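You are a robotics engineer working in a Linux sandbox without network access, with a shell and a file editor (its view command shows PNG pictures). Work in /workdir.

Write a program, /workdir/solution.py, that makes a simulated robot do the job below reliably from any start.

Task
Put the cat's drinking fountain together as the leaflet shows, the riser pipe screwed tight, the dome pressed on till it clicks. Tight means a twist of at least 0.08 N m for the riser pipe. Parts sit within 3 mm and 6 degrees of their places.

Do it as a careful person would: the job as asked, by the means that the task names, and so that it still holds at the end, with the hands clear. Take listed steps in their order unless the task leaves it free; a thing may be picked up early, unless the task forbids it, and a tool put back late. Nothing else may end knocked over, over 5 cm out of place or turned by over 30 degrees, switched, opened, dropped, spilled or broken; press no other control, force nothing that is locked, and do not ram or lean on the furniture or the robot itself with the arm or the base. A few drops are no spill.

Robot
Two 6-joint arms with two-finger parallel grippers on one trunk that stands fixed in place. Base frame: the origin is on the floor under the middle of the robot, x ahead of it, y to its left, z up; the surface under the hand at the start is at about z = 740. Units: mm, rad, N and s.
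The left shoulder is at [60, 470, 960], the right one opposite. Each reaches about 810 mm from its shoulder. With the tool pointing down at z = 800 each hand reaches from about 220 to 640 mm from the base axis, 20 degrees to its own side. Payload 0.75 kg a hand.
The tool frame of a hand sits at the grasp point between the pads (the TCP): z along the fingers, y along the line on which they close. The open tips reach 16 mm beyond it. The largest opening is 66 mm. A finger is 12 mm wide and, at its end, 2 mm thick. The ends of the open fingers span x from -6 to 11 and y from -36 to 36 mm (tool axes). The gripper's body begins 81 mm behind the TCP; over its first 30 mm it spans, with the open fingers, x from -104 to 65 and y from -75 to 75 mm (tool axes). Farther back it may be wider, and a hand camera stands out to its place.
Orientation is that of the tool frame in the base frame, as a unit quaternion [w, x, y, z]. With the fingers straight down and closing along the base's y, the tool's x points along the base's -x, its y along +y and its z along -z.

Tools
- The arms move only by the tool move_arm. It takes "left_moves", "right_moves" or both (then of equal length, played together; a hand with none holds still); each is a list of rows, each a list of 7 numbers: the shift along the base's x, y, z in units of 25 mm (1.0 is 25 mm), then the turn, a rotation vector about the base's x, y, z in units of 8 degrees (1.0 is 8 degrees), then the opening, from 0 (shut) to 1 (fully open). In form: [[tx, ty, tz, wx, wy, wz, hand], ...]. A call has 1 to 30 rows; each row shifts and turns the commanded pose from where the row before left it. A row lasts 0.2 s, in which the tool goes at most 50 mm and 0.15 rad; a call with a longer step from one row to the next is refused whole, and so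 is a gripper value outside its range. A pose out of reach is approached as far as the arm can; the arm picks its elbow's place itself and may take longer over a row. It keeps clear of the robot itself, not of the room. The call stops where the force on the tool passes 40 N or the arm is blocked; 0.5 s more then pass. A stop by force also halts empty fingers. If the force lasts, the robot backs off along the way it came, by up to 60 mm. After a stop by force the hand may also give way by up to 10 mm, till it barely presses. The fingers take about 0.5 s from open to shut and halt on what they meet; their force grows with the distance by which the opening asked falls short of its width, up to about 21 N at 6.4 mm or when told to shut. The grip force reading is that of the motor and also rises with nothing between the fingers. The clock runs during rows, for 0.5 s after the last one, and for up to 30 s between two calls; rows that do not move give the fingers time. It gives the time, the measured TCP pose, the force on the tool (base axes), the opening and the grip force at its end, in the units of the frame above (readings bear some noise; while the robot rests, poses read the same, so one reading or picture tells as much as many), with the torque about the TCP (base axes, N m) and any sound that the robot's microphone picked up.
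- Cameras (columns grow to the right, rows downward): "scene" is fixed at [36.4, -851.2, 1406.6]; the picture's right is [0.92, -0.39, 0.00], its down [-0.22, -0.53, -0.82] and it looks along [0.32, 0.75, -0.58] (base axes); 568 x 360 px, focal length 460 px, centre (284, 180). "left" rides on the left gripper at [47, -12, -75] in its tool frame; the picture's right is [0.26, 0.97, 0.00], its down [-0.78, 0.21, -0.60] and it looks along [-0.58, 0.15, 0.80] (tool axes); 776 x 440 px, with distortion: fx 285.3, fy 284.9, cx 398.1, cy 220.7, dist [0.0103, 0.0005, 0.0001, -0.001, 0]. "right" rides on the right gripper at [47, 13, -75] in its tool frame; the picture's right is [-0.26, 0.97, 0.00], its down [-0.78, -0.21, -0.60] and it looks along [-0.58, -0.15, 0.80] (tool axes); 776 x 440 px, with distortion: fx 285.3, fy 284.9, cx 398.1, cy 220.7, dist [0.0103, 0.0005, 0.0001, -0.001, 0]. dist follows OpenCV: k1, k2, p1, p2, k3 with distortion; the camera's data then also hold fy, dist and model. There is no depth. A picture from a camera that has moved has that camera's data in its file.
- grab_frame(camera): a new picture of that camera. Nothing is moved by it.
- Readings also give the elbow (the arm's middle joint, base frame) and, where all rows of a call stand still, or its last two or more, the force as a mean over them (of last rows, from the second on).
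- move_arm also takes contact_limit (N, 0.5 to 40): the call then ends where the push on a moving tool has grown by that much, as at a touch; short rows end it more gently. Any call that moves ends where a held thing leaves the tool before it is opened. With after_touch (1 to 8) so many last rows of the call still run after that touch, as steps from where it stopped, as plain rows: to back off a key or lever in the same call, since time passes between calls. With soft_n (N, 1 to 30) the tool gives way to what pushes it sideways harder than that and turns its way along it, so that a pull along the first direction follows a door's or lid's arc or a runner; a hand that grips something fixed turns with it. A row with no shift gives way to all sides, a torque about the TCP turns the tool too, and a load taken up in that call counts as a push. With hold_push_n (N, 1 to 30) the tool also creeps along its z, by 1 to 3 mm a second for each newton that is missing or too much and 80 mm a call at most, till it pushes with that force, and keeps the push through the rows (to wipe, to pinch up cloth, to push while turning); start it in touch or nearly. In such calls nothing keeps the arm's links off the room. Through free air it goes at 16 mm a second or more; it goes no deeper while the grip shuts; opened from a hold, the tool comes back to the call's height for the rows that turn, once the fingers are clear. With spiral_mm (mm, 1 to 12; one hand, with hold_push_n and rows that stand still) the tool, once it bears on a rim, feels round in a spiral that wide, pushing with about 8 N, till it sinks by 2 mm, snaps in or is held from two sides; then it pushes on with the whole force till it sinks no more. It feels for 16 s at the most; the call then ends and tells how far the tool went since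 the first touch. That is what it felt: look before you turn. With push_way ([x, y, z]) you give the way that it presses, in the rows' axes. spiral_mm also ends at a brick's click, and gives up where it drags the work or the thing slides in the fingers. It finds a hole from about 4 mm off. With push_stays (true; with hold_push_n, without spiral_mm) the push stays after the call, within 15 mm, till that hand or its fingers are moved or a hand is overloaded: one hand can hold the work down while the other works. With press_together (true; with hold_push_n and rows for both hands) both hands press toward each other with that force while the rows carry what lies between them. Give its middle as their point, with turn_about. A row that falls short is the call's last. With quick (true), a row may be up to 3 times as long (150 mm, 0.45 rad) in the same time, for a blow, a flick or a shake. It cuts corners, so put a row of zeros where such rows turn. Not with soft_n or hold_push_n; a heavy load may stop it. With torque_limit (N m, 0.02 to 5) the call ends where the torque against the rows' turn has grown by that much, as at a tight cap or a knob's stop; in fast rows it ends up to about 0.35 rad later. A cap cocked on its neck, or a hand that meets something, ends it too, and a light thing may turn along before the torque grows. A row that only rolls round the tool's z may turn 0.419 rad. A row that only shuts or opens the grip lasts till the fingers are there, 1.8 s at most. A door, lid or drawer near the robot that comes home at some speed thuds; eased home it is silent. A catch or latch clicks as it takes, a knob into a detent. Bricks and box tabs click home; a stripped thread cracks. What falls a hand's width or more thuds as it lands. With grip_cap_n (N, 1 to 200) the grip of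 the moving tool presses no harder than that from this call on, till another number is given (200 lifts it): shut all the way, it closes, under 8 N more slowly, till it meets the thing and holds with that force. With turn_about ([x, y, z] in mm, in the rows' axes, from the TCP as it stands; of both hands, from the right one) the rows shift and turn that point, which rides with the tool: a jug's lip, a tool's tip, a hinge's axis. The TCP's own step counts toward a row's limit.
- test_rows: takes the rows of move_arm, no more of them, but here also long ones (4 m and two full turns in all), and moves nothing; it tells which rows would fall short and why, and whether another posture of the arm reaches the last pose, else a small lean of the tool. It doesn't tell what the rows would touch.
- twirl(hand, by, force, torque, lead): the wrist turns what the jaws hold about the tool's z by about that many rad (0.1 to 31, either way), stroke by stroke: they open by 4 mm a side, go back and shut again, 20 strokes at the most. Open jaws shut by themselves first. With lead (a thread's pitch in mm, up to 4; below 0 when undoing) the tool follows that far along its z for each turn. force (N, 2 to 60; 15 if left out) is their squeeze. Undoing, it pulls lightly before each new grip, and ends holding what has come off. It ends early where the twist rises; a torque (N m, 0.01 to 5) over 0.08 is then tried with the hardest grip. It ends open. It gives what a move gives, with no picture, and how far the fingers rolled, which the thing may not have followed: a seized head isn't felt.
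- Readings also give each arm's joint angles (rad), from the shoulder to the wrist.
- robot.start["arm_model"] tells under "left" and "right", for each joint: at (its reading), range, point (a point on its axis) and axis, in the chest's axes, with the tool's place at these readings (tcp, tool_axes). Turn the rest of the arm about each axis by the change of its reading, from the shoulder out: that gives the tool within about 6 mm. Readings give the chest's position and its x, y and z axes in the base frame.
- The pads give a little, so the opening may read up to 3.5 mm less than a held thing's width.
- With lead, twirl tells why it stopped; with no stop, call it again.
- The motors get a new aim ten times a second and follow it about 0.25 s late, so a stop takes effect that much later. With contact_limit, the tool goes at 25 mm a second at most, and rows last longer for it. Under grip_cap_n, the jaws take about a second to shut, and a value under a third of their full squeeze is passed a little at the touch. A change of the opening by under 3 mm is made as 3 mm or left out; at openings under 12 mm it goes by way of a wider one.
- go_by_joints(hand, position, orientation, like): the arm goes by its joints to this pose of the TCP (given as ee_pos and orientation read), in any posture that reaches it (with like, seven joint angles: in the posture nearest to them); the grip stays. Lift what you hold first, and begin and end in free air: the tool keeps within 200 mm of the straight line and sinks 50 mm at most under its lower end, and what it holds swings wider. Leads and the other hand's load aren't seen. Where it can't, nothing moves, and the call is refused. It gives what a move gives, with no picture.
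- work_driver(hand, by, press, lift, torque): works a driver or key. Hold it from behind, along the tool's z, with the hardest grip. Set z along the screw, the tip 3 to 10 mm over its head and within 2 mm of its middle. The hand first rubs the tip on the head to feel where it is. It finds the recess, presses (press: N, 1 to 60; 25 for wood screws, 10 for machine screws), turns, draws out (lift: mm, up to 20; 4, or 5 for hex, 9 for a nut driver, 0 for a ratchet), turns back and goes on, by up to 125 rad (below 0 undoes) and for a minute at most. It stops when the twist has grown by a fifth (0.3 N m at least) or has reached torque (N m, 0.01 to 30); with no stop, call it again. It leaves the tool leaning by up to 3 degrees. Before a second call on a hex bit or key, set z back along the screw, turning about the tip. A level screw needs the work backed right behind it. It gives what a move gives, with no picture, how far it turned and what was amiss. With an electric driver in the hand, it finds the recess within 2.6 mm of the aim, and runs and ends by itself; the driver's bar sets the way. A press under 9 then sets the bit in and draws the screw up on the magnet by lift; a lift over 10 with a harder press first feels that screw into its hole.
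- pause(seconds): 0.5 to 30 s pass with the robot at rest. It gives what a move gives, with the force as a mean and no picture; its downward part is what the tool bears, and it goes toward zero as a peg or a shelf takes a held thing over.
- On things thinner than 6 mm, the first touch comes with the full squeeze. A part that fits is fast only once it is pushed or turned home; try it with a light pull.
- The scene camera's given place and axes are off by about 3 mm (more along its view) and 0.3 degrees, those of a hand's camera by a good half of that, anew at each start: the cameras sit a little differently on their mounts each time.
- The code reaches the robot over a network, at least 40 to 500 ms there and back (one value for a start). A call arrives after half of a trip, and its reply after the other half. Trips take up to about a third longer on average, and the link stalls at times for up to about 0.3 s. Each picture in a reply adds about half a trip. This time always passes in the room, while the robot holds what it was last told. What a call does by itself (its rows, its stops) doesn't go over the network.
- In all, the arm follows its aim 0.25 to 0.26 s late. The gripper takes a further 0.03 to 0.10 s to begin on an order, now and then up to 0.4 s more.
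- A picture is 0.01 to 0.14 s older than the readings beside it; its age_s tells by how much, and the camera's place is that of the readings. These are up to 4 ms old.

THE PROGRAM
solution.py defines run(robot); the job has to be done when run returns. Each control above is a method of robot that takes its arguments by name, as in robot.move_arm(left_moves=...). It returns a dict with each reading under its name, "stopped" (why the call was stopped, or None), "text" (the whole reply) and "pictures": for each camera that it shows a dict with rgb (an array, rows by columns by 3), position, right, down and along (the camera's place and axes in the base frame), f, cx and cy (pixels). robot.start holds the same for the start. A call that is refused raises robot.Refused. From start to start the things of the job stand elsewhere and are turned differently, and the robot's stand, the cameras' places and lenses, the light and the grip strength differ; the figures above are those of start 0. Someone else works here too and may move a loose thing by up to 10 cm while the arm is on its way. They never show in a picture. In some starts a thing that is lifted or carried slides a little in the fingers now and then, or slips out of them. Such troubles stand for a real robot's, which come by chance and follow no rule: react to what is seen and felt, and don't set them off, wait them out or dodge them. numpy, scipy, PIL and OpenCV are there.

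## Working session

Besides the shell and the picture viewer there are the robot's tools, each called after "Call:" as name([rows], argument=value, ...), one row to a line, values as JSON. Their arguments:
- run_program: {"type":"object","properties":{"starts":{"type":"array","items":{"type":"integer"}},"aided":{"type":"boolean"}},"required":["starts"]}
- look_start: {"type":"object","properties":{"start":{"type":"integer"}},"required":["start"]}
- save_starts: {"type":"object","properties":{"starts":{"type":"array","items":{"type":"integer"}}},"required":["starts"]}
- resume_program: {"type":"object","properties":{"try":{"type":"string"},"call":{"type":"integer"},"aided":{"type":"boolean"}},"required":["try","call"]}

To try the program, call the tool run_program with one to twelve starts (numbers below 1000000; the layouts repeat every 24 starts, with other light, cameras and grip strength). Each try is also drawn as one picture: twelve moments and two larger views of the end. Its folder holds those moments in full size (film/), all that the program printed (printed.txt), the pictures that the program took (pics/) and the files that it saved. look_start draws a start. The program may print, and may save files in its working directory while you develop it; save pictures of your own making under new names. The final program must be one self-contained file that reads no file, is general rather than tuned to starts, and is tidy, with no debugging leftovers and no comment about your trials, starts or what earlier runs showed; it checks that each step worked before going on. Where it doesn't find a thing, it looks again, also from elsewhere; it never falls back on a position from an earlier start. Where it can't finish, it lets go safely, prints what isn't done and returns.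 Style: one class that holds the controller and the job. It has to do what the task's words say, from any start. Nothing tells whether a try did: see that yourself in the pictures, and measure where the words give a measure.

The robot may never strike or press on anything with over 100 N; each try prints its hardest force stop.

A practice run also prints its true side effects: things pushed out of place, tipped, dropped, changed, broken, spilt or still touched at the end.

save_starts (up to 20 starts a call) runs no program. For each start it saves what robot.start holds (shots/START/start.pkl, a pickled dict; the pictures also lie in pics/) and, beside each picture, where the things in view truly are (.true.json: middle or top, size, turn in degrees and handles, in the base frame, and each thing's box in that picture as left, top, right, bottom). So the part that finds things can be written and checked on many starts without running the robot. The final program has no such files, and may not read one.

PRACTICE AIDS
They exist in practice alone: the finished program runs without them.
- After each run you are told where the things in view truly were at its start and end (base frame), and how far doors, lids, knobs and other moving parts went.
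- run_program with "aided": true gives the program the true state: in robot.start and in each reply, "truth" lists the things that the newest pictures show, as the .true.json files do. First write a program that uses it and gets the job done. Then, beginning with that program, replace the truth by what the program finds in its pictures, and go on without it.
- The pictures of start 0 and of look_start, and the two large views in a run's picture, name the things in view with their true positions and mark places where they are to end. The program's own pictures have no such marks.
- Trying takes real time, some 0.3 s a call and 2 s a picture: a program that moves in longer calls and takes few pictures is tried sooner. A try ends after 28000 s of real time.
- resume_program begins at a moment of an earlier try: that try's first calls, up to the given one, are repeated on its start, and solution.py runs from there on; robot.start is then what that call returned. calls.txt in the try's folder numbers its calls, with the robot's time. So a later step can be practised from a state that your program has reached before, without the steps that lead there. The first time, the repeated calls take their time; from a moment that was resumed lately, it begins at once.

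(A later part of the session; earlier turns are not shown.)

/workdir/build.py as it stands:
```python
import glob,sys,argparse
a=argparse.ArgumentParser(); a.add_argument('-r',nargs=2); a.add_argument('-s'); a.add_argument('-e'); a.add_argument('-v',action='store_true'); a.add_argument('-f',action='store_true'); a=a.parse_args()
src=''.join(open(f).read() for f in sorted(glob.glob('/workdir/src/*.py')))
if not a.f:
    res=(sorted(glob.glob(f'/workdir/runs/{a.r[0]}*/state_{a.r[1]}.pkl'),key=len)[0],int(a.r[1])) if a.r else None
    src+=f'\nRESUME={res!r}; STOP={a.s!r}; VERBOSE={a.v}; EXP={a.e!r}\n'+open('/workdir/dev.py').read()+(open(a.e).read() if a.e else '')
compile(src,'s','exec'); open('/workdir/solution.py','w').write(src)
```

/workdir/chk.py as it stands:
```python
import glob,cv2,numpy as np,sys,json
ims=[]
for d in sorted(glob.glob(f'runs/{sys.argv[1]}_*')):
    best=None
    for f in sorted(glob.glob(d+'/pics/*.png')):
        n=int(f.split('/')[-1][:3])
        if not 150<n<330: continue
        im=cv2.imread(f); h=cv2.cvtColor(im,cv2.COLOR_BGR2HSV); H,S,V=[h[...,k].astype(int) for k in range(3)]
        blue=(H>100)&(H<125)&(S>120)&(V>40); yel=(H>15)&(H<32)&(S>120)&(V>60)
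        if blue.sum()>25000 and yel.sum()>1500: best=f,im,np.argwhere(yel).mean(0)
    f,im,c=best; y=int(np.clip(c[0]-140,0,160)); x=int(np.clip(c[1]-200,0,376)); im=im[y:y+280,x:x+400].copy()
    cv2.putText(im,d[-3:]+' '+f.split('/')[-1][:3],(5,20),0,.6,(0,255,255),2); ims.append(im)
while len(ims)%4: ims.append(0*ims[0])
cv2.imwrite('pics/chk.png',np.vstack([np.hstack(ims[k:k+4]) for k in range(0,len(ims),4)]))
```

```bash
cd /workdir; cat src/b_shapes.py src/c_vision.py
```

```text
# ---------------------------------------------------------------------------------------------- parts

def ring(radius, z, count=40):
    a = np.arange(count) * 2 * np.pi / count
    return np.c_[radius * np.cos(a), radius * np.sin(a), np.full(count, z)]


def frame(length, width, z, radius=0., x=0., y=0.):
    """A level rectangle with rounded corners."""
    corners = []
    for k, (sx, sy) in enumerate(((1, 1), (-1, 1), (-1, -1), (1, -1))):
        for a in (k + np.linspace(0, 1, 5 if radius else 1)) * np.pi / 2:
            corners.append((x + sx * (length / 2 - radius) + radius * np.cos(a),
                            y + sy * (width / 2 - radius) + radius * np.sin(a), z))
    return np.array(corners)


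def block(length, width, low, high, radius=0., x=0., y=0.):
    return np.vstack([frame(length, width, z, radius, x, y) for z in (low, high)])


def walls(length, width, low, high, thickness, x=0.):
    """Four walls round a rectangle."""
    return ([block(thickness, width, low, high, x=x + s * (length + thickness) / 2) for s in (1, -1)]
            + [block(length, thickness, low, high, x=x, y=s * (width + thickness) / 2) for s in (1, -1)])


def soft_block(length, width, height, radius):
    """A block with all its edges rounded."""
    return np.vstack([block(length - 2 * inset, width - 2 * inset, rise, height - rise, radius - inset + .01)
                      for inset, rise in radius * np.array([(0, 1), (.3, .3), (1, 0)])])


def turned(*profile, count=40):
    return np.vstack([ring(radius, z, count) for radius, z in profile])


def rod(radius, low, high, count=40):
    return turned((radius, low), (radius, high), count=count)


def curve(points, channel, contrast, role='edge', trust=1., signed=True):
    """A closed edge, the 'hull' of the points, or their hull where it is the 'skyline' of the whole part.

    The contrast is the least step in the channel from outside to inside."""
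    return Record(points=points, channel=channel, sign=signed * np.sign(contrast), contrast=abs(contrast), role=role, trust=trust)


def glints(*edges, role='edge'):
    """Edges of bright steel, whose sides may be lighter or darker."""
    return [curve(points, 'light', 3, role, signed=False) for points in edges]


def make_shape(curves, solids, mark=None, dots=(), bore=None, is_round=False, plain=None):
    """A mark is the blob that gives a part away: channel, sign, height, radius and how far off its middle may be.

    The plain curves, if given, are those by which it is first known."""
    corners = np.vstack(solids)
    return Record(curves=curves, plain=plain or curves, mark=mark, dots=np.reshape(dots, (-1, 3)), bore=bore, is_round=is_round,
                  solids=[np.unique(ConvexHull(s).equations.round(3), axis=0) for s in solids],
                  low=corners.min(0), high=corners.max(0), radius=np.hypot(*corners.T[:2]).max())


def make_shapes():
    """The parts as they lie, with z = 0 at the foot."""
    both = (1, -1)
    pump, stud = soft_block(44, 36, 32.4, 2.7), turned((4.8, 32), (4.8, 40), (4.3, 41))
    foam, squeezed, carbon = soft_block(16, 34, 30, 2.2), soft_block(16, 28, 30, 2.2), soft_block(45, 90, 15, 2.2)
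    spigot = turned((5.7, 80), (5.7, 94.3), (5, 95))
    pipe = [curve(rod(8, 0, 83.8), 'orange', 5, 'skyline'), curve(spigot, 'orange', 6, 'skyline'),
            curve(ring(2.7, 95), 'red', -9)]
    dome = turned((20, 0), *[(.3 + 19.7 * np.cos(a), 12.5 + 10 * np.sin(a)) for a in np.linspace(0, np.pi / 2, 7)])
    return {
        'basin': make_shape(
            [curve(np.vstack([block(200, 150, 6, 62, 12.5), frame(188, 138, 0, 6.5)]), 'blue', 3, 'hull', .15),
             curve(frame(45.1, 37.1, 15), 'red', -8), curve(frame(93, 43, 15), 'red', 8),
             *[curve(frame(17.1, 35.1, 15, x=34.55 * s), 'red', -8) for s in both]],
            [block(2.5, 140, 0, 62, x=98.7 * s) for s in both] + [block(190, 2.5, 0, 62, y=73.7 * s) for s in both]
            + [block(8, 110, 0, 42, x=94 * s) for s in both] + walls(86.2, 37.1, 6, 15, 3)
            + [block(3.4, 37.1, 6, 15, x=24.3 * s) for s in both], mark=('blue', 1, 30, 60, 90)),
        'pump': make_shape(
            [curve(pump, 'light', 1, 'skyline', .5, signed=False)] + 3 * [curve(stud, 'light', 12, 'hull')],
            [pump, rod(4.8, 32, 41, 16)], mark=('light', 1, 37, 5, 8),
            plain=[curve(pump, 'light', -2.5, 'skyline'), curve(stud, 'light', 12, 'hull')]),
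        'foam': make_shape([curve(foam, 'yellow', 5, 'hull')], [foam], mark=('yellow', 1, 17, 14, 14)),
        'held foam': make_shape([curve(squeezed, 'yellow', 5, 'hull')], [squeezed]),
        'pipe': make_shape(
            pipe + [curve(ring(8, 0), 'orange', 5)], [rod(8, 0, 83.8, 20), rod(5.7, 80, 95, 20)],
            mark=('orange', 1, 55, 10, 30), is_round=True, plain=pipe),
        'deck': make_shape(
            [curve(frame(189, 139, 4.6, 8), 'red', 12), curve(ring(8.5, 17), 'light', -12), curve(ring(14.9, 17), 'light', 4),
             *[curve(frame(46.4, 91.2, 8.8, x=55 * s), 'light', -3) for s in both]],
            [block(189, 139, 0, 4.6, 8), rod(14.9, 0, 17, 20),
             *[wall for s in both for wall in walls(46.4, 91.2, 0, 8.8, 2.5, 55 * s)]],
            mark=('white', 1, 5, 55, 60), bore=(8.5, 0, 17),
            dots=[(55 * s + 9.68 * (i - 1.5), 10.34 * (j - 3.5), 4.6) for s in both for i in range(4) for j in range(8)]),
        'filter': make_shape(
            [curve(carbon, 'green', 3.5, 'hull'), *[curve(frame(34.4, 37.1, 15, y=21.2 * s), 'green', -5) for s in both]],
            [carbon], mark=('green', 1, 10, 28, 35)),
        'dish': make_shape(
            glints(frame(200.2, 150.2, 16.2), frame(195.7, 145.7, 16.2), frame(184.3, 134.2, 9.1),
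                   ring(8.65, 26), ring(14.8, 26)),
            [block(192, 142, 0, 9), rod(14.8, 0, 26, 20), *walls(195.7, 145.7, 6, 16.2, 2.2)],
            mark=('light', -1, 26, 8, 8), bore=(8.5, 0, 26), dots=[(78 * s, 15 * (j - 3), 9.1) for s in both for j in range(7)],
            plain=[curve(frame(200, 150, 16.2), 'light', 6), curve(ring(8.5, 26), 'light', -10),
                   curve(ring(14.7, 26), 'light', 2.5)]),
        'spacer': make_shape(
            glints(rod(13.7, 0, 22), role='hull') + glints(ring(13.7, 22), ring(8.7, 22), ring(9, 0)),
            [rod(13.7, 0, 22, 20)], mark=('light', -1, 22, 7, 8), bore=(9, 0, 22), is_round=True,
            plain=[curve(rod(13.5, 0, 22), 'light', 3, 'hull'), curve(ring(8.5, 22), 'light', -11)]),
        'saucer': make_shape(
            [curve(rod(41.8, 7.9, 9), 'teal', 6, 'hull'), curve(ring(8.4, 18), 'teal', -5), curve(ring(13.4, 18), 'light', 3.5)],
            [rod(41.8, 2, 5, 20), rod(13.4, 0, 18, 20)], mark=('teal', 1, 9, 36, 25), bore=(8.4, 0, 18), is_round=True),
        'dome': make_shape(
            [curve(dome, 'light', 1.7, 'hull', signed=False), curve(ring(2.4, 22.3), 'light', -6)],
            [turned((19.8, 0), (19.8, 12.4), (14, 19.2), (4, 22), count=16)], mark=('teal', 1, 13, 18, 14), is_round=True,
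            plain=[curve(dome, 'teal', 4, 'hull'), curve(ring(2.4, 22.3), 'light', -6)]),
        'socket': make_shape([], [rod(13, 0, 15, 12)], is_round=True),
        'tray': make_shape([curve(block(301, 261, 2, 11, 12), 'light', -4, 'hull', .01)], walls(288, 248, 0, 11, 6)),
    }


def make_finger(side):
    """A finger in the tool's axes, with the origin on its pad."""
    blade = np.array([(8.8, 0, 16.3), (-1.2, 0, 16.3), (8.8, 1.6, 16.3), (-1.2, 1.6, 16.3), (-24.6, 5.9, -54), (-24.6, 26, -54),
                      (20.5, 4.4, -39.6), (20.5, 24, -39.6), (-24, 7, -64), (18, 8, -64), (-24, 26, -64), (18, 26, -64)])
    root = np.array([(x, y, z) for y in (6, 27) for x, z in
                     ((20, -37), (26, -41), (28.5, -48), (26, -55), (19, -59), (10, -80), (-22, -80), (0, -40))])
    blade, root = blade * [1, side, 1], root * [1, side, 1]
    return make_shape([curve(blade, 'light', -8, 'skyline')], [blade, root])


def finger_skin(opening):
    """Points all over both fingers, in the tool's axes."""
    points = []
    for depth in np.arange(0, 96, 4.):
        low, high = max(-1.2 - depth / 3, -25), 28.5 if depth > 52 else 8.8 + .21 * depth
        points += [(x, side * (opening / 2 + y), TIP - depth) for x in np.linspace(low, high, 7)
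                   for y in np.linspace(0, min(1.6 + .4 * depth, 26), 3) for side in (1, -1)]
    return np.array(points)


def distance_to(shape, T, points):
    """About how near the points come to a shape."""
    points = transform(inverse(T), points)
    return min((points @ planes[:, :3].T + planes[:, 3]).max(1).min() for planes in shape.solids)


BASIN_RIM = np.vstack([(1 - s) * frame(200, 150, 3, 12) + s * np.roll(frame(200, 150, 3, 12), 1, 0) for s in np.arange(10) / 10])
SHAPES = make_shapes()
FINGERS = {side: make_finger(side) for side in (1, -1)}


# ------------------------------------------------------------------------------------------- pictures

CHANNELS = {'light': (.34, .33, .33), 'red': (1, 0, 0), 'blue': (-1, 0, .6), 'yellow': (.5, .5, -1), 'green': (-.5, 1, -.5),
            'orange': (1, -.5, -.5), 'teal': (-1, .5, .5), 'white': (1.5, 0, -.8)}


def make_view(picture):
    axes = Rotation.from_matrix(np.array([picture['right'], picture['down'], picture['along']]).T).as_matrix()
    return Record(pose=pose(picture['position'], axes), rgb=np.asarray(picture['rgb'], np.float32), layers={},
                  focal=np.array([picture['f'], picture.get('fy', picture['f'])]),
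                  centre=np.array([picture['cx'], picture['cy']]) - .5, distortion=picture.get('dist', np.zeros(5)))


def layer(view, channel, blur=.7):
    if (channel, blur) not in view.layers:
        view.layers[channel, blur] = cv2.GaussianBlur(view.rgb @ np.float32(CHANNELS[channel]), (0, 0), blur)
    return view.layers[channel, blur]


def slope(view, channel, blur):
    """The channel's gradient, levelled off so that strong edges count alike."""
    if (channel, -blur) not in view.layers:
        g = np.dstack(np.gradient(layer(view, channel, blur))[::-1]) * np.float32(blur)
        view.layers[channel, -blur] = view.free[..., None] * g / np.sqrt((g ** 2).sum(2, keepdims=True) + 40)
    return view.layers[channel, -blur]


def project(view, X):
    """Pixels of points given in the camera's axes."""
    x, y = (np.clip(X[..., k] / np.maximum(X[..., 2], 1), -4, 4) for k in (0, 1))
    k1, k2, p1, p2, k3 = view.distortion
    r = x * x + y * y
    swell = 1 + r * (k1 + r * (k2 + r * k3))
    return np.stack([x * swell + 2 * p1 * x * y + p2 * (r + 2 * x * x),
                     y * swell + 2 * p2 * x * y + p1 * (r + 2 * y * y)], -1) * view.focal + view.centre


def sample(image, pixels, border=cv2.BORDER_REPLICATE):
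    values = cv2.remap(image, pixels.reshape(len(pixels), -1, 2).astype(np.float32), None, cv2.INTER_LINEAR, borderMode=border)
    return values.reshape(pixels.shape[:-1] + image.shape[2:])


def hidden(shape, points, eye, margin, beyond=False):
    """Whether the shape, grown by margin, lies on the way from the eye to each point (all in its own axes)."""
    rays = points - eye
    covered = np.zeros(len(points), bool)
    nearest = np.clip(-(rays @ eye) / (rays ** 2).sum(1), 0, 9 if beyond else 1)
    close = np.linalg.norm(eye + nearest[:, None] * rays, axis=1) < np.hypot(shape.radius, max(shape.high[2], -shape.low[2])) + 9
    for planes in shape.solids if close.any() else ():
        rate = rays[close] @ planes[:, :3].T + 1e-9
        t = (margin - planes[:, :3] @ eye - planes[:, 3]) / rate
        covered[close] |= np.where(rate < 0, t, 0).max(1) < np.where(rate > 0, t, 9).min(1).clip(None, 9 if beyond else 1)
    if shape.bore and not beyond:
        radius, low, high = shape.bore
        through = np.ones(len(points), bool)
        for z in (high, np.maximum(points[:, 2], low)):
            crossing = eye + rays * ((z - eye[2]) / (rays[:, 2] - 1e-9))[:, None]
            through &= np.hypot(*crossing.T[:2]) < radius - margin
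        covered &= ~through
    return covered


def in_sight(view, T, points, screens):
    """Which points of a thing at T lie in the picture and behind none of the screens (shape, pose, margin)."""
    X = transform(inverse(view.pose) @ T, points)
    pixels = project(view, X)
    seen = (X[:, 2] > 25) & (pixels > 4).all(1) & (pixels < np.array(view.rgb.shape[1::-1]) - 5).all(1)
    for shape, place, margin in screens:
        if seen.any():
            back = inverse(place)
            seen[seen] = ~hidden(shape, transform(back @ T, points[seen]), transform(back, view.pose[:3, 3]), margin)
    return seen


def outline(view, shape, T, spacing):
    """Points along the curves that the shape doesn't hide itself, with inward normals in the picture."""
    C = inverse(view.pose) @ T
    eye = inverse(C)[:3, 3]
    pieces = []
    for index, line in enumerate(shape.curves):
        corners = line.points
        if line.role != 'edge':
            ahead = corners.mean(0) - eye
            across = np.cross(ahead, (.6, .8, 0))
            basis = np.array([across, np.cross(ahead, across), ahead])
            X = (corners - eye) @ (basis.T / np.linalg.norm(basis, axis=1))
            if X[:, 2].min() < 1:
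                continue
            corners = corners[cv2.convexHull(np.float32(X[:, :2] / X[:, 2:]), returnPoints=False, clockwise=True)[:, 0]]
        sides = np.roll(corners, -1, 0) - corners
        rays = corners + sides / 2 - eye
        lengths = np.linalg.norm(np.cross(sides, rays), axis=1) / (rays ** 2).sum(1) * view.focal[0] + 1e-9
        ends = np.cumsum(lengths)
        count = int(np.clip(ends[-1] / spacing, 10, 250))
        along = (np.arange(count) + .5) * ends[-1] / count
        k = np.searchsorted(ends, along)
        points = corners[k] + sides[k] * (1 - (ends[k] - along) / lengths[k])[:, None]
        keep = ~hidden(shape, points, eye, -.6, beyond=line.role == 'skyline')
        pieces.append(np.c_[points, sides[k] / np.linalg.norm(sides[k], axis=1)[:, None], np.full(count, index)][keep])
    table = np.vstack(pieces + [np.zeros((0, 7))])
    points = table[:, :3]
    tangents = project(view, transform(C, points + .05 * table[:, 3:6])) - project(view, transform(C, points))
    normals = tangents[:, ::-1] * [1, -1] / (np.linalg.norm(tangents, axis=1)[:, None] + 1e-12)
    return points, normals, table[:, 6].astype(int)


def signed(line, steps):
    return line.sign * steps if line.sign else np.abs(steps)


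def find_edges(view, shape, T, screens, reach):
    """For each outline point in sight: the point, its normal, the likeliest edge pixel nearby, its clarity and trust."""
    points, normals, curves = outline(view, shape, T, 4.)
    seen = in_sight(view, T, points, screens)
    points, normals, curves = points[seen], normals[seen], curves[seen]
    pixels = project(view, transform(inverse(view.pose) @ T, points))
    strength = np.zeros(len(points))
    offsets = np.arange(-reach - 1.5, reach + 1.6, .5)
    for index in np.unique(curves):
        own, line = curves == index, shape.curves[index]
        n = normals[own, None, None]
        strips = pixels[own, None, None] + offsets[:, None, None] * n + np.arange(-1, 2)[:, None] * n[..., ::-1] * [1, -1]
        profile = sample(layer(view, line.channel), strips).mean(2)
        step = signed(line, profile[:, 4:] - profile[:, :-4]) / 2
        before, peak, after = step[:, :-2], step[:, 1:-1], step[:, 2:]
        merit = np.where((peak >= before) & (peak > after), peak, 0) * np.exp(-(offsets[3:-3] / reach) ** 2)
        best = np.arange(len(merit)), merit.argmax(1)
        between = (before - after)[best] / np.minimum((before - 2 * peak + after)[best], -1e-6)
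        pixels[own] += (offsets[3:-3][best[1]] + .25 * between.clip(-1, 1))[:, None] * normals[own]
        strength[own] = peak[best] * (merit[best] > 0) / line.contrast
    return points, normals, pixels, np.clip(strength - .6, 0, 1), np.array([line.trust for line in shape.curves])[curves]


def find_dots(view, shape, T, screens):
    """The like for the small dark holes; each counts once along each of the picture's axes."""
    wider = [(other, place, margin + 3) for other, place, margin in screens] + [(shape, T, -.3)]
    points = shape.dots[in_sight(view, T, shape.dots, wider)]
    if not len(points):
        return points, np.zeros((0, 2)), np.zeros((0, 2)), np.zeros(0), np.zeros(0)
    C = inverse(view.pose) @ T
    patch = np.array([(x, y, 0) for x in range(-6, 7) for y in range(-6, 7) if x * x + y * y <= 36]) * .75
    centres = points.copy()
    for _ in range(3):
        grey = sample(layer(view, 'light'), project(view, transform(C, centres[:, None] + patch)))
        light, dark = np.percentile(grey, 60, axis=1), grey.min(1)
        mass = np.maximum((.6 * light + .4 * dark)[:, None] - grey, 0) + 1e-9
        mass /= mass.sum(1, keepdims=True)
        centres += mass @ patch
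    weights = np.clip((light - dark - 10) / 25, 0, 1) * (mass @ (patch ** 2).sum(1) < 5.3)
    return (np.repeat(points, 2, 0), np.tile(np.eye(2), (len(points), 1)),
            np.repeat(project(view, transform(C, centres)), 2, 0), np.repeat(weights, 2), np.full(2 * len(points), 3.))


def drawn_in(view, T, share):
    """T moved toward the camera by that share of the way."""
    return pose(share * (view.pose[:3, 3] - T[:3, 3])) @ T


def align(view, shape, T, span, swing, zoom=0.):
    """The best match of the outline within span mm and swing rad of T, and within zoom of its size; coarse to fine."""
    pixel = np.linalg.norm(T[:3, 3] - view.pose[:3, 3]) / view.focal[0]
    swing = 0 if shape.is_round else swing
    step = max(span / 9, 1.5 * pixel)
    while True:
        blur = round(max(1.2, .6 * step / pixel), 1)
        grid = np.arange(-np.ceil(span / step), np.ceil(span / step) + 1) * step
        shifts = np.array([(x, y, 0) for x in grid for y in grid])
        turn = 1.6 * step / shape.radius
        best = -np.inf, T
        for angle, nearer in product(np.linspace(-swing, swing, 2 * int(np.ceil(swing / turn)) + 1), {0, zoom, -zoom}):
            trial = nudged(drawn_in(view, T, nearer), [0, 0, 0, 0, 0, angle])
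            points, normals, curves = outline(view, shape, trial, max(5., 2 * blur))
            X = transform(inverse(view.pose) @ trial, points)[:, None] + shifts @ view.pose[:3, :3]
            score = np.zeros(len(shifts))
            for index in np.unique(curves):
                own, line = curves == index, shape.curves[index]
                slopes = sample(slope(view, line.channel, blur), project(view, X[own]), cv2.BORDER_CONSTANT)
                score += signed(line, np.einsum('psk,pk->ps', slopes, normals[own])).sum(0)
            score /= np.sqrt(len(points) + 1)
            if score.max() > best[0]:
                best = score.max(), pose(shifts[score.argmax()]) @ trial
        T = best[1]
        if step < 2 * pixel:
            return T
        span, swing, step, zoom = 1.2 * step, min(swing, 1.2 * turn), max(step / 3, 1.5 * pixel), zoom / 2


def pixel_rates(view, points, normals, origin):
    """How far world points move along their normals in the picture, per twist about origin."""
    X = transform(inverse(view.pose), points)
    scaled = normals * view.focal / X[:, 2:]
    rate = np.c_[scaled, -(scaled * X[:, :2]).sum(1) / X[:, 2]] @ view.pose[:3, :3].T
    return np.c_[rate, np.cross(points - origin, rate)]


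def fit(view, shapes, expected, starts, covariance, screens, reaches=(7, 5, 3.5, 2.5, 2)):
    """Fits the camera and the shapes to the picture, given the covariance of their twists from where they are expected.

    Gives the poses, the picture's information (matrix and vector), and for each shape how many points
    were in sight and the share of them that met an edge."""
    camera = view.pose
    expected, poses = [camera] + expected, [camera] + starts
    twists = np.concatenate([difference(a, b) for a, b in zip(poses, expected)])
    for reach in reaches:
        carried = poses[0] @ inverse(camera)
        matches = []
        for k, shape in enumerate(shapes, 1):
            cover = [(other, carried @ place, margin) for other, place, margin in screens]
            cover += [(other, poses[j], 1.) for j, other in enumerate(shapes, 1) if j != k]
            found = [find_edges(view, shape, poses[k], cover, reach)]
            if reach < 4:
                found.append(find_dots(view, shape, poses[k], cover))
            matches.append([np.concatenate(column) for column in zip(*found)])
        for cutoff in (1.5 * reach, reach, max(.7 * reach, 1.5)):
            matrix, vector, scores = np.zeros_like(covariance), np.zeros(len(covariance)), []
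            for k, (points, normals, pixels, weights, trust) in enumerate(matches, 1):
                points = transform(poses[k], points)
                miss = ((pixels - project(view, transform(inverse(view.pose), points))) * normals).sum(1)
                trust = trust * weights * np.maximum(1 - (miss / cutoff) ** 2, 0) ** 2 / (.5 * reach) ** 2
                J = np.zeros((len(points), len(covariance)))
                J[:, :6] = -pixel_rates(view, points, normals, poses[0][:3, 3])
                J[:, 6 * k:6 * k + 6] = pixel_rates(view, points, normals, poses[k][:3, 3])
                matrix += J.T @ (J * trust[:, None])
                vector += J.T @ (trust * (miss + J @ twists))
                met = (np.abs(miss) < 1.2) & (weights > .2)
                scores.append(Record(count=len(points), share=met.sum() / max(len(points), 1)))
            twists = covariance @ np.linalg.solve(np.eye(len(covariance)) + matrix @ covariance, vector)
            poses = [nudged(T, twist) for T, twist in zip(expected, twists.reshape(-1, 6))]
            view.pose = poses[0]
    view.pose = camera
    surprise = twists @ np.linalg.solve(covariance, twists)
    return Record(poses=poses[1:], camera=poses[0], matrix=matrix, vector=vector, scores=scores, surprise=surprise)


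def blobs(view, shape, screens, count):
    """Places on the table and within reach where the shape's mark shows, the plainest first."""
    channel, sign, height, radius, _ = shape.mark
    step = max(2., radius / 6)
    grid = np.stack(np.meshgrid(np.arange(150, 740, step), np.arange(-700, 700, step), [TABLE + 2 + height]), -1)[:, :, 0]
    pixels = project(view, transform(inverse(view.pose), grid))
    valid = sample(view.free, pixels, cv2.BORDER_CONSTANT)
    values = sign * sample(layer(view, channel), pixels) * valid
    (inner, seen), (outer, around) = [[cv2.GaussianBlur(image, (0, 0), share * radius / step) for image in (values, valid)]
                                      for share in (.55, 1.4)]
    contrast = (inner / (seen + .01) - outer / (around + .01)) * np.minimum(seen, .7) / .7
    peaks = (contrast == cv2.dilate(contrast, np.ones((7, 7)))) & (contrast > 4) & ((inner > 0) | (sign < 0))
    peaks &= np.minimum(*[np.linalg.norm(grid - shoulder(hand), axis=2) for hand in HANDS]) < 750
    places = grid[peaks][np.argsort(-contrast[peaks])]
    for other, T, margin in screens:
        places = places[~hidden(other, transform(inverse(T), places), transform(inverse(T), view.pose[:3, 3]), margin, True)]
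    return places[:count, :2]
```

```bash
cd /workdir; python build.py -v -s 'filter 1'; python chk.py 050; ls pics/chk.png
```

```text
pics/chk.png
```

Call:
run_program(starts=[124], aided=true)

```text
start 124: the program ran to its end; ended at 577 s after 298 calls; force stops 0; side effects: none; picture: runs/051_start124/film.png
truly, at the start (base frame, mm): fountain basin middle [587.0, -96.0, 771.0], turned 0.0 degrees; water pump middle [535.0, 124.0, 764.0], turned -82.0 degrees; foam block middle [521.0, 249.0, 759.0], turned 106.0 degrees; foam block middle [467.0, 107.0, 759.0], turned -84.0 degrees; filter deck middle [653.0, 207.0, 752.0], turned -90.0 degrees; carbon filter middle [502.0, 300.0, 751.0], turned -93.0 degrees; carbon filter middle [359.0, 166.0, 747.0], turned -19.0 degrees; drinking dish middle [650.0, -373.0, 757.0], turned -90.0 degrees; spacer middle [533.0, -403.0, 755.0], turned -90.0 degrees; cascade saucer middle [498.0, -301.0, 753.0], turned -90.0 degrees; riser pipe middle [473.0, -395.0, 791.0], turned -90.0 degrees; bubbler dome middle [495.0, -465.0, 755.0], turned -90.0 degrees; filter tray middle [585.0, 207.0, 745.0], turned -90.0 degrees; dish tray middle [585.0, -373.0, 749.0], turned -90.0 degrees
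truly, at the end (base frame, mm): fountain basin middle [330.0, -15.0, 771.0], turned 0.0 degrees; filter deck middle [330.0, -15.0, 790.0], turned 179.0 degrees; carbon filter middle [502.0, 300.0, 751.0], turned -93.0 degrees; carbon filter middle [359.0, 166.0, 747.0], turned -19.0 degrees; drinking dish middle [650.0, -373.0, 757.0], turned -90.0 degrees; spacer middle [533.0, -403.0, 755.0], turned -90.0 degrees; cascade saucer middle [498.0, -301.0, 753.0], turned -90.0 degrees; riser pipe middle [330.0, -14.0, 826.0], turned 145.0 degrees; bubbler dome middle [495.0, -465.0, 755.0], turned -90.0 degrees; filter tray middle [585.0, 207.0, 745.0], turned -90.0 degrees; dish tray middle [585.0, -373.0, 749.0], turned -90.0 degrees
done up to ['deck']
```

View /workdir/pics/chk.png

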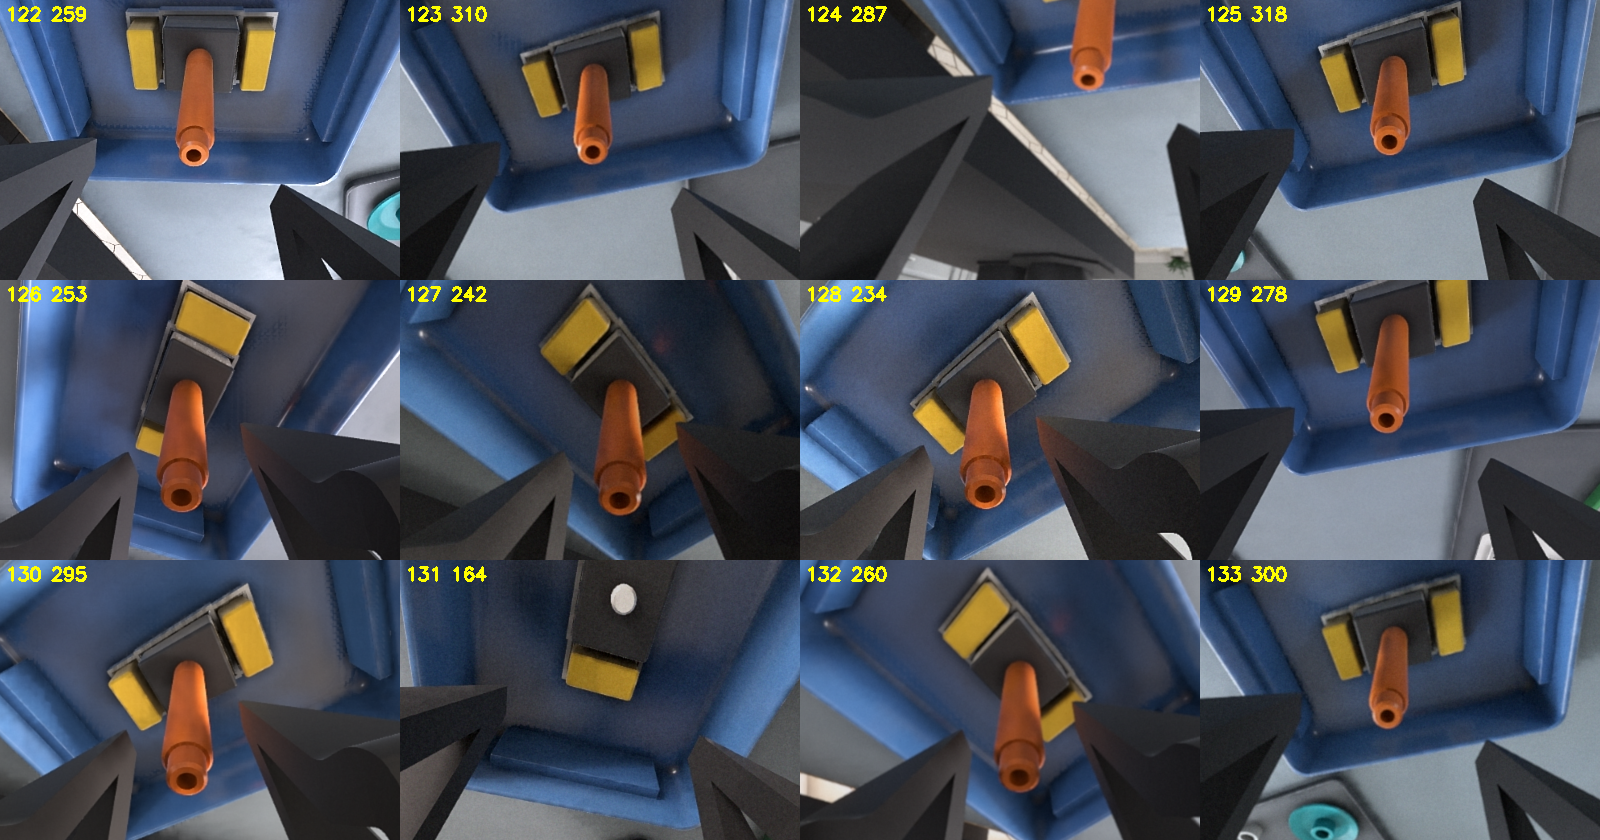

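```bash
cd /workdir; md5sum solution.py old/final_1.py; sed -n '/=== deck/,$p' runs/051_start124/log.txt | cut -c1-190 | tail -90; cat chk.py
```

```text
282ad3ff5c143ed7944c6c96fefaa7c8  solution.py
32652b2dd8c81457d6f5e942ba65abef  old/final_1.py
   [281] left at [333.  -11.1 887.2] miss [ 0.3  1.4 -0.8  0.2 -0.2  0.4] gap 28.9 F [1.0, -2.1, 1.7] t 546.9 
        try [('deck', 286, 0.74)] 0
        cand ['deck'] [332.4 -12.1] 286 0.74 0 0.37
        cand ['deck'] [332.4 -12.1] 286 0.74 0 0.37
        cand ['deck'] [332.4 -12.1] 286 0.74 0 0.37
        cand ['deck'] [332.4 -12.1] 287 0.74 0 0.37
        cand ['deck'] [332.4 -12.1] 286 0.74 0 0.37
        cand ['deck'] [332.4 -12.1] 286 0.74 0 0.37
        cand ['deck'] [332.4 -12.1] 286 0.74 0 0.37
        cand ['deck'] [332.4 -12.1] 286 0.74 0 0.37
        cand ['deck'] [332.4 -12.1] 286 0.74 0 0.37
        try [('deck', 286, 0.74), ('pipe', 14, 0.71)] 1
   [282] left saw deck:286/0.74 pipe:14/0.71 S 1 cam [ 0.1 -0.2  0.2 -0.   0.  -0. ]
      deck off seat [ 0.2  1.2 81.9  0.2 -0.2  0.3]
    tuck deck 80 0
   [283] left at [329.2  -8.4 892.8] miss [-0.3  0.6  0.6  0.  -0.   0.3] gap 28.9 F [6.2, -8.9, -2.4] t 550.3 
        try [('deck', 287, 0.72)] 0
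        cand ['deck'] [330.5 -11.6] 287 0.72 0 0.37
        cand ['deck'] [330.5 -11.6] 287 0.71 0 0.37
        cand ['deck'] [330.5 -11.6] 287 0.72 0 0.37
        cand ['deck'] [330.5 -11.6] 288 0.72 0 0.37
        cand ['deck'] [330.5 -11.6] 287 0.71 0 0.37
        cand ['deck'] [330.5 -11.6] 287 0.72 0 0.37
        cand ['deck'] [330.5 -11.6] 287 0.71 0 0.37
        cand ['deck'] [330.5 -11.6] 287 0.71 0 0.37
        cand ['deck'] [330.5 -11.6] 287 0.72 0 0.37
        try [('deck', 287, 0.72)] 0
   [284] left saw deck:287/0.72 S 0 cam [-0.  0. -0.  0.  0. -0.]
   [285] left at [328.8  -8.7 883.6] miss [-0.7  0.5 -0.1 -0.4 -0.1  0.1] gap 28.9 F [1.6, -0.2, 2.4] t 553.8 
   [286] left at [329.3  -9.9 881.3] miss [-1.3  0.5 -2.5 -0.2  0.1 -0. ] gap 28.9 F [-5.0, 8.0, -0.5] t 555.5 
   [287] left at [332.5 -12.4 880. ] miss [-0.1 -0.  -2.4  0.1 -0.1  0.3] gap 28.9 F [-5.8, 7.2, -1.1] t 557.6 
   [288] left at [331.  -10.5 874.7] miss [-1.5  2.  -2.2  0.4  0.1 -0.1] gap 28.9 F [-2.9, 3.4, -0.1] t 559.2 
        try [('deck', 265, 0.75)] 0
        cand ['deck'] [330.6 -11.5] 265 0.75 0 0.34
        cand ['deck'] [330.6 -11.5] 265 0.75 0 0.34
        cand ['deck'] [330.6 -11.5] 265 0.75 0 0.34
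        cand ['deck'] [330.4 -11.5] 267 0.72 0 0.34
        cand ['deck'] [330.6 -11.5] 265 0.75 0 0.34
        cand ['deck'] [330.6 -11.5] 265 0.75 0 0.34
        cand ['deck'] [330.6 -11.5] 265 0.75 0 0.34
        cand ['deck'] [330.6 -11.5] 265 0.76 0 0.34
        cand ['deck'] [330.6 -11.5] 265 0.76 0 0.34
        try [('deck', 265, 0.75)] 0
   [289] left saw deck:265/0.75 S 0 cam [ 0. -0.  0. -0. -0.  0.]
      deck off seat [-1.6  2.1 69.1  0.6  0.1 -0. ]
   [290] left at [331.3 -12.7 829.7] miss [-1.2 -0.  -0.8 -0.1 -0.  -0.2] gap 28.9 F [0.6, -1.2, 1.2] t 563.5 
        try [('deck', 236, 0.71)] 0
        cand ['deck'] [331.2 -13.8] 237 0.73 0 0.29
        cand ['deck'] [331.2 -13.8] 236 0.71 0 0.29
        cand ['deck'] [331.2 -13.8] 237 0.73 0 0.29
        cand ['deck'] [331.2 -13.8] 237 0.73 0 0.29
        cand ['deck'] [331.2 -13.8] 237 0.73 0 0.29
        cand ['deck'] [331.2 -13.8] 237 0.73 0 0.29
        cand ['deck'] [331.2 -13.8] 237 0.74 0 0.29
        cand ['deck'] [331.2 -13.8] 237 0.73 0 0.29
        cand ['deck'] [331.2 -13.8] 237 0.73 0 0.29
        try [('deck', 236, 0.71)] 0
   [291] left saw deck:236/0.71 S 0 cam [ 0. -0.  0. -0. -0.  0.]
      deck off seat [-0.9  0.  23.7 -0.1 -0.  -0.2]
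   [292] left at [331.5 -12.5 816.9] miss [-0.9  0.2 -0.2 -0.1 -0.  -0.2] gap 28.9 F [0.3, -1.1, 1.4] t 567.1 
        try [('deck', 236, 0.75)] 0
        cand ['deck'] [331.3 -13.8] 236 0.76 0 0.29
        cand ['deck'] [331.3 -13.8] 236 0.77 0 0.29
        cand ['deck'] [331.3 -13.8] 236 0.77 0 0.29
        cand ['deck'] [331.1 -13.8] 238 0.73 0 0.29
        cand ['deck'] [331.3 -13.8] 236 0.77 0 0.29
        cand ['deck'] [331.3 -13.8] 236 0.76 0 0.29
        cand ['deck'] [331.3 -13.8] 236 0.76 0 0.29
        cand ['deck'] [331.3 -13.8] 236 0.75 0 0.29
        cand ['deck'] [331.3 -13.8] 236 0.76 0 0.29
        try [('basin', 24, 0.58), ('deck', 236, 0.75)] 1
   [293] left saw basin:24/0.58 deck:236/0.75 S 1 cam [-0.  -0.1  0.3 -0.   0.   0. ]
      deck off seat [-0.9  0.1 11.5 -0.1 -0.1 -0. ]
   [294] left at [331.7 -13.2 805.6] miss [-0.8 -0.4  3.1 -0.2  0.2  0.1] gap 28.9 F [-4.7, 4.6, 5.3] t 570.6 
   [295] left grip 37 gap 36.9 0.0
   [296] left at [330.5 -11.4 851.8] miss [-0.8  1.6  1.2  0.1  0.1 -0. ] gap 36.9 F [0.5, 1.0, -3.0] t 574.7 
   [297] left at [329.4 -10.  877.1] miss [-1.1  1.4  0.3 -0.  -0.1  0.1] gap 65.7 F [0.5, 0.2, -4.2] t 576.2 
        try [('basin', 93, 0.78), ('deck', 348, 0.95), ('pipe', 73, 0.97)] 5
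   [298] left saw basin:93/0.78 deck:348/0.95 pipe:73/0.97 S 5 cam [ 0.1  0.   0.8 -0.   0.   0. ]
      deck off seat [-0.5 -0.2  0.6  0.3  0.  -0.3]
      truth pipe [330.0, -14.0, 826.0] [778.0, 873.0] 145.0 0 err [ 1.7 -0.4  0.9] -85.4
      truth deck [330.0, -15.0, 790.0] [782.0, 799.0] 179.0 0 err [ 1.2  0.5 -0.1] 0.4
      truth filter 1 [359.0, 166.0, 747.0] [740.0, 755.0] -19.0 0 err [1.6 1.4 0.3] -0.0
=== filter 1 at call 298, t 576.2
      truth pipe [330.0, -14.0, 826.0] [778.0, 873.0] 145.0 0 err [ 1.7 -0.4  0.9] -85.4
      truth deck [330.0, -15.0, 790.0] [782.0, 799.0] 179.0 0 err [ 1.2  0.5 -0.1] 0.4
      truth filter 1 [359.0, 166.0, 747.0] [740.0, 755.0] -19.0 0 err [1.6 1.4 0.3] -0.0
=== end at call 298, t 576.2
[ 19.2   1.4  -7.  -37.2  11.   65.4   0.    0.2  -0.4  -6.8   1.6   0.   -0.6  -0.8  -1.9  -2.6  -0.8  -1.4   0.   -0.1   0.8  -0.2   0.1   0. ] [ -1.6   3.3 -11.2  -5.8   4.6   0.9   3.9  
[ 11.4  -0.7  -1.2 -19.1 -22.  -33.9   0.   -0.    0.1  -0.3  -8.6   0.   -2.4  -0.8  -1.   -6.8  -4.5   0.3  -0.    0.   -0.    0.   -0.    0. ] [  0.1   3.1 -20.9   4.7  15.8   1.9   4.2  
import glob,cv2,numpy as np,sys,json
ims=[]
for d in sorted(glob.glob(f'runs/{sys.argv[1]}_*')):
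    best=None
    for f in sorted(glob.glob(d+'/pics/*.png')):
        n=int(f.split('/')[-1][:3])
        if not 150<n<330: continue
        im=cv2.imread(f); h=cv2.cvtColor(im,cv2.COLOR_BGR2HSV); H,S,V=[h[...,k].astype(int) for k in range(3)]
        blue=(H>100)&(H<125)&(S>120)&(V>40); yel=(H>15)&(H<32)&(S>120)&(V>60)
        if blue.sum()>25000 and yel.sum()>1500: best=f,im,np.argwhere(yel).mean(0)
    f,im,c=best; y=int(np.clip(c[0]-140,0,160)); x=int(np.clip(c[1]-200,0,376)); im=im[y:y+280,x:x+400].copy()
    cv2.putText(im,d[-3:]+' '+f.split('/')[-1][:3],(5,20),0,.6,(0,255,255),2); ims.append(im)
while len(ims)%4: ims.append(0*ims[0])
cv2.imwrite('pics/chk.png',np.vstack([np.hstack(ims[k:k+4]) for k in range(0,len(ims),4)]))
```

```bash
cd /workdir; ls runs/050_start124/pics | grep -v png | head -5; cat runs/050_start124/pics/325_left.json; head -5 runs/050_start124/calls.txt; cat src/m_motion.py
```

```text
000_left.json
000_right.json
000_scene.json
004_left.json
007_left.json
{"position": [367.3, 50.3, 925.4], "right": [0.9229, -0.3694, -0.1089], "down": [-0.1123, -0.5287, 0.8414], "along": [-0.3683, -0.7642, -0.5294], "f": 285.3, "cx": 398.1, "cy": 220.7, "fy": 284.9, "dist": [0.0103, 0.0005, 0.0001, -0.001, 0], "model": "radial", "age_s": 0.032}1 2.9 s move_arm
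2 5.3 s move_arm
3 5.5 s grab_frame
4 14.4 s move_arm
5 14.5 s grab_frame
    # ------------------------------------------------------------------------------------------ motion

    def take_readings(self, reply):
        self.reply = reply
        self.clicked |= bool(re.search('heard:.*(snap|click)', reply['text']))
        for hand, arm in self.arms.items():
            q = np.array(reply[hand + '_joint angles'])[[0, 1, 3, 4, 5, 6]] * JOINT_SIGNS[hand]
            J, miss = jacobian(hand, q)[:3], reply[hand + '_ee_pos'] - forward(hand, q)[:3, 3]
            arm.read = q + J.T @ np.linalg.solve(J @ J.T + 1e4 * np.eye(3), miss)
            arm.gap = reply[hand + '_finger_gap']
            self.note_joints(hand, arm.read + arm.read_bias)

    def find_aim(self, hand):
        """Tells from the motors' torque where the robot holds the command, which some calls move."""
        arm = self.arms[hand]
        _, axes, points = chain(hand, arm.q)
        torque = (np.cross(axes, points[3] - points) @ self.reply[hand + '_contact_force'] / 1000
                  + axes @ self.reply[hand + '_wrist_torque'])
        arm.aim = forward(hand, arm.q - SAG * self.weight(hand, arm.q) - COMPLIANCE * torque)
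        arm.lead[:, 0] = 0
        arm.lead_cov[:, 0, :] = arm.lead_cov[:, :, 0] = 0
        arm.lead_cov[:, 0, 0] = .004 ** 2

    def drive(self, hand, path, free=True, push=(0, 0, 0), **options):
        """Plays joint waypoints, each led by what its joints need to overcome weight and friction and to push."""
        arm = self.arms[hand]
        start = arm.q.copy()
        steps = np.diff(np.vstack([start, path]), axis=0)
        ways = np.sign(steps) * np.clip(np.abs(steps).sum(0) / .003, 0, 1)
        rows = []
        pushes = np.vstack([np.zeros(3), np.broadcast_to(push, (len(path), 3))]) / 1000
        for q, way, force in zip(np.vstack([start, path]), np.vstack([ways[:1], ways]), pushes):
            lead = arm.lead[:, 0] + way * arm.lead[:, 1] + COMPLIANCE * (force @ jacobian(hand, q)[:3])
            aim = forward(hand, q - SAG * self.weight(hand, q) + lead)
            twist = difference(aim, arm.aim)
            parts = int(max(np.linalg.norm(twist[:3]) / 49, np.linalg.norm(twist[3:]) / .148)) + 1
            rows += [row_for(twist / parts, arm.opening)] * parts
            arm.aim = aim
        for first in range(0, len(rows), 30):
            self.take_readings(self.robot.move_arm(**{hand + '_moves': rows[first:first + 30]}, **options))
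            stopped = self.reply['stopped'] or 'out of reach' in self.reply['text']
            if stopped:
                self.find_aim(hand)
            self.check_hold(hand)
            if stopped:
                return False
        if free and np.abs(path[-1] - arm.q).max() > .022:
            self.find_aim(hand)
        elif free:
            self.learn_lead(hand, ways[-1], path[-1] - arm.q, arm.q - start)
        return True

    def level_push(self, hand, push):
        """A sideways push, with as much of a downward one as keeps the soft arm from rising by it."""
        J = jacobian(hand, self.arms[hand].q)[:3]
        rise = J @ (COMPLIANCE * J[2])
        return push - [0, 0, max(0, 1.25 * rise @ push / rise[2])]

    def held_by(self, hand):
        return next((name for name, thing in self.things.items() if thing.parent == hand), None)

    def check_hold(self, hand):
        """Breaks off the step if the held part has left the fingers."""
        name = self.held_by(hand)
        if name and (self.arms[hand].gap < .6 * self.things[name].task.width or 'left the' in (self.reply['stopped'] or '')):
            raise InterruptedError(f'the {name} slipped out of the fingers')

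    def learn_lead(self, hand, way, miss, moved):
        """Filters each joint's steady offset and its slack from how far it ended short."""
        arm = self.arms[hand]
        arm.lead_cov += np.diag([1, .1]) * (.0005 ** 2 + .002 ** 2 * np.linalg.norm(moved))
        for j in range(6):
            slipped = np.sign(way[j] if abs(way[j]) == 1 else moved[j] * (abs(moved[j]) > .002))
            if slipped:
                h = np.array([1, slipped])
                gain = arm.lead_cov[j] @ h / (h @ arm.lead_cov[j] @ h + SCATTER[j] ** 2 + (.01 * moved[j]) ** 2)
                arm.lead[j] += gain * np.clip(miss[j] + (way[j] - slipped) * arm.lead[j, 1], -.01, .01)
                arm.lead_cov[j] -= np.outer(gain, h @ arm.lead_cov[j])
        arm.lead[:, 1] = np.clip(arm.lead[:, 1], .4 * SLACK, 2 * SLACK)

    def line(self, hand, start, goal, step):
        """Joint waypoints of a straight move that eases out and keeps the wrist's roll within its range."""
        rolls = [self.joints_for(hand, T)[5] for T in (start, goal)]
        ends = [T @ pose(rotation=rot_z(-roll)) for T, roll in zip((start, goal), rolls)]
        twist, roll = difference(ends[1], ends[0]), rolls[1] - rolls[0]
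        turn = np.linalg.norm(twist[3:] + roll * goal[:3, 2])
        count = int(max(np.linalg.norm(twist[:3]) / step, turn / min(.13, step / 150))) + 1
        shares = np.r_[np.arange(1, count), count - .5, count - .2, count] / count
        return [self.joints_for(hand, nudged(ends[0], s * twist) @ pose(rotation=rot_z(rolls[0] + s * roll))) for s in shares]

    def lines(self, hand, goals, step):
        return [q for start, goal in zip([self.tool(hand), *goals], goals) for q in self.line(hand, start, goal, step)]

    def move(self, hand, *goals, step=35., **options):
        """Takes the true tool through these poses; step is the way per row."""
        return self.drive(hand, self.lines(hand, goals, step), **options)

    def settle(self, hand, goal):
        """Goes to a pose in free air, and again till it is met closely."""
        for _ in range(3):
            if not self.move(hand, goal, step=6):
                return False
            if np.abs(difference(self.tool(hand), goal)[:3]).max() < 1.3:
                break
        return True

    def grip(self, hand, opening, force=200):
        self.arms[hand].opening = opening
        self.take_readings(self.robot.move_arm(**{hand + '_moves': [[0] * 6 + [opening / FULL_OPENING]]}, grip_cap_n=force))

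    def travel(self, hand, goal, height=SAFE_HEIGHT):
        """Goes to a pose by way of a safe height, with the other hand out of the way."""
        for other in HANDS:
            if other != hand and SIDE[other] * self.tool(other)[1, 3] < 340:
                self.park(other)
        return self.move(hand, *self.route(hand, goal, height))

    def park(self, hand):
        self.move(hand, *self.route(hand, pointing_down((290, 400 * SIDE[hand], 990)), SAFE_HEIGHT))

    def route(self, hand, goal, height):
        ends = self.tool(hand), goal
        return [within_reach(hand, raised(T, height - T[2, 3])) for T in ends if T[2, 3] < height] + [goal]

    def reaches(self, hand, T, margin=0.):
        """Whether the joints allow a pose and it keeps the hand off the robot's base."""
        q = self.joints_for(hand, T)
        corners = transform(forward(hand, q), HAND_CORNERS)
        return ((q > JOINT_LOW + margin).all() and (q < JOINT_HIGH - margin).all()
                and ((corners[:, 0] > BASE_FRONT + 8) | (corners[:, 2] > BASE_TOP)).all())

    def meets_body(self, hand, T):
        """Asks the robot whether the arm would meet its body in going to a pose, or a little beyond."""
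        path = self.lines(hand, self.route(hand, pose((-5, 0, -4)) @ T, SAFE_HEIGHT), 50)
        aims = [self.arms[hand].aim] + [forward(hand, q) for q in path[::-(len(path) // 25 + 1)][::-1]]
        rows = [row_for(difference(after, before), FULL_OPENING) for before, after in zip(aims, aims[1:])]
        return "robot's body" in self.robot.test_rows(**{hand + '_moves': rows})['text']

    def room(self, T, opening, but):
        """How far the fingers of a tool at T stay from the things around."""
        points = transform(T, finger_skin(opening))
        return min([distance_to(thing.shape, self.where(name), points) for name, thing in self.things.items()
                    if self.known(name) and name not in but
                    and np.linalg.norm(self.where(name)[:2, 3] - T[:2, 3]) < thing.shape.radius + 80], default=50)
```

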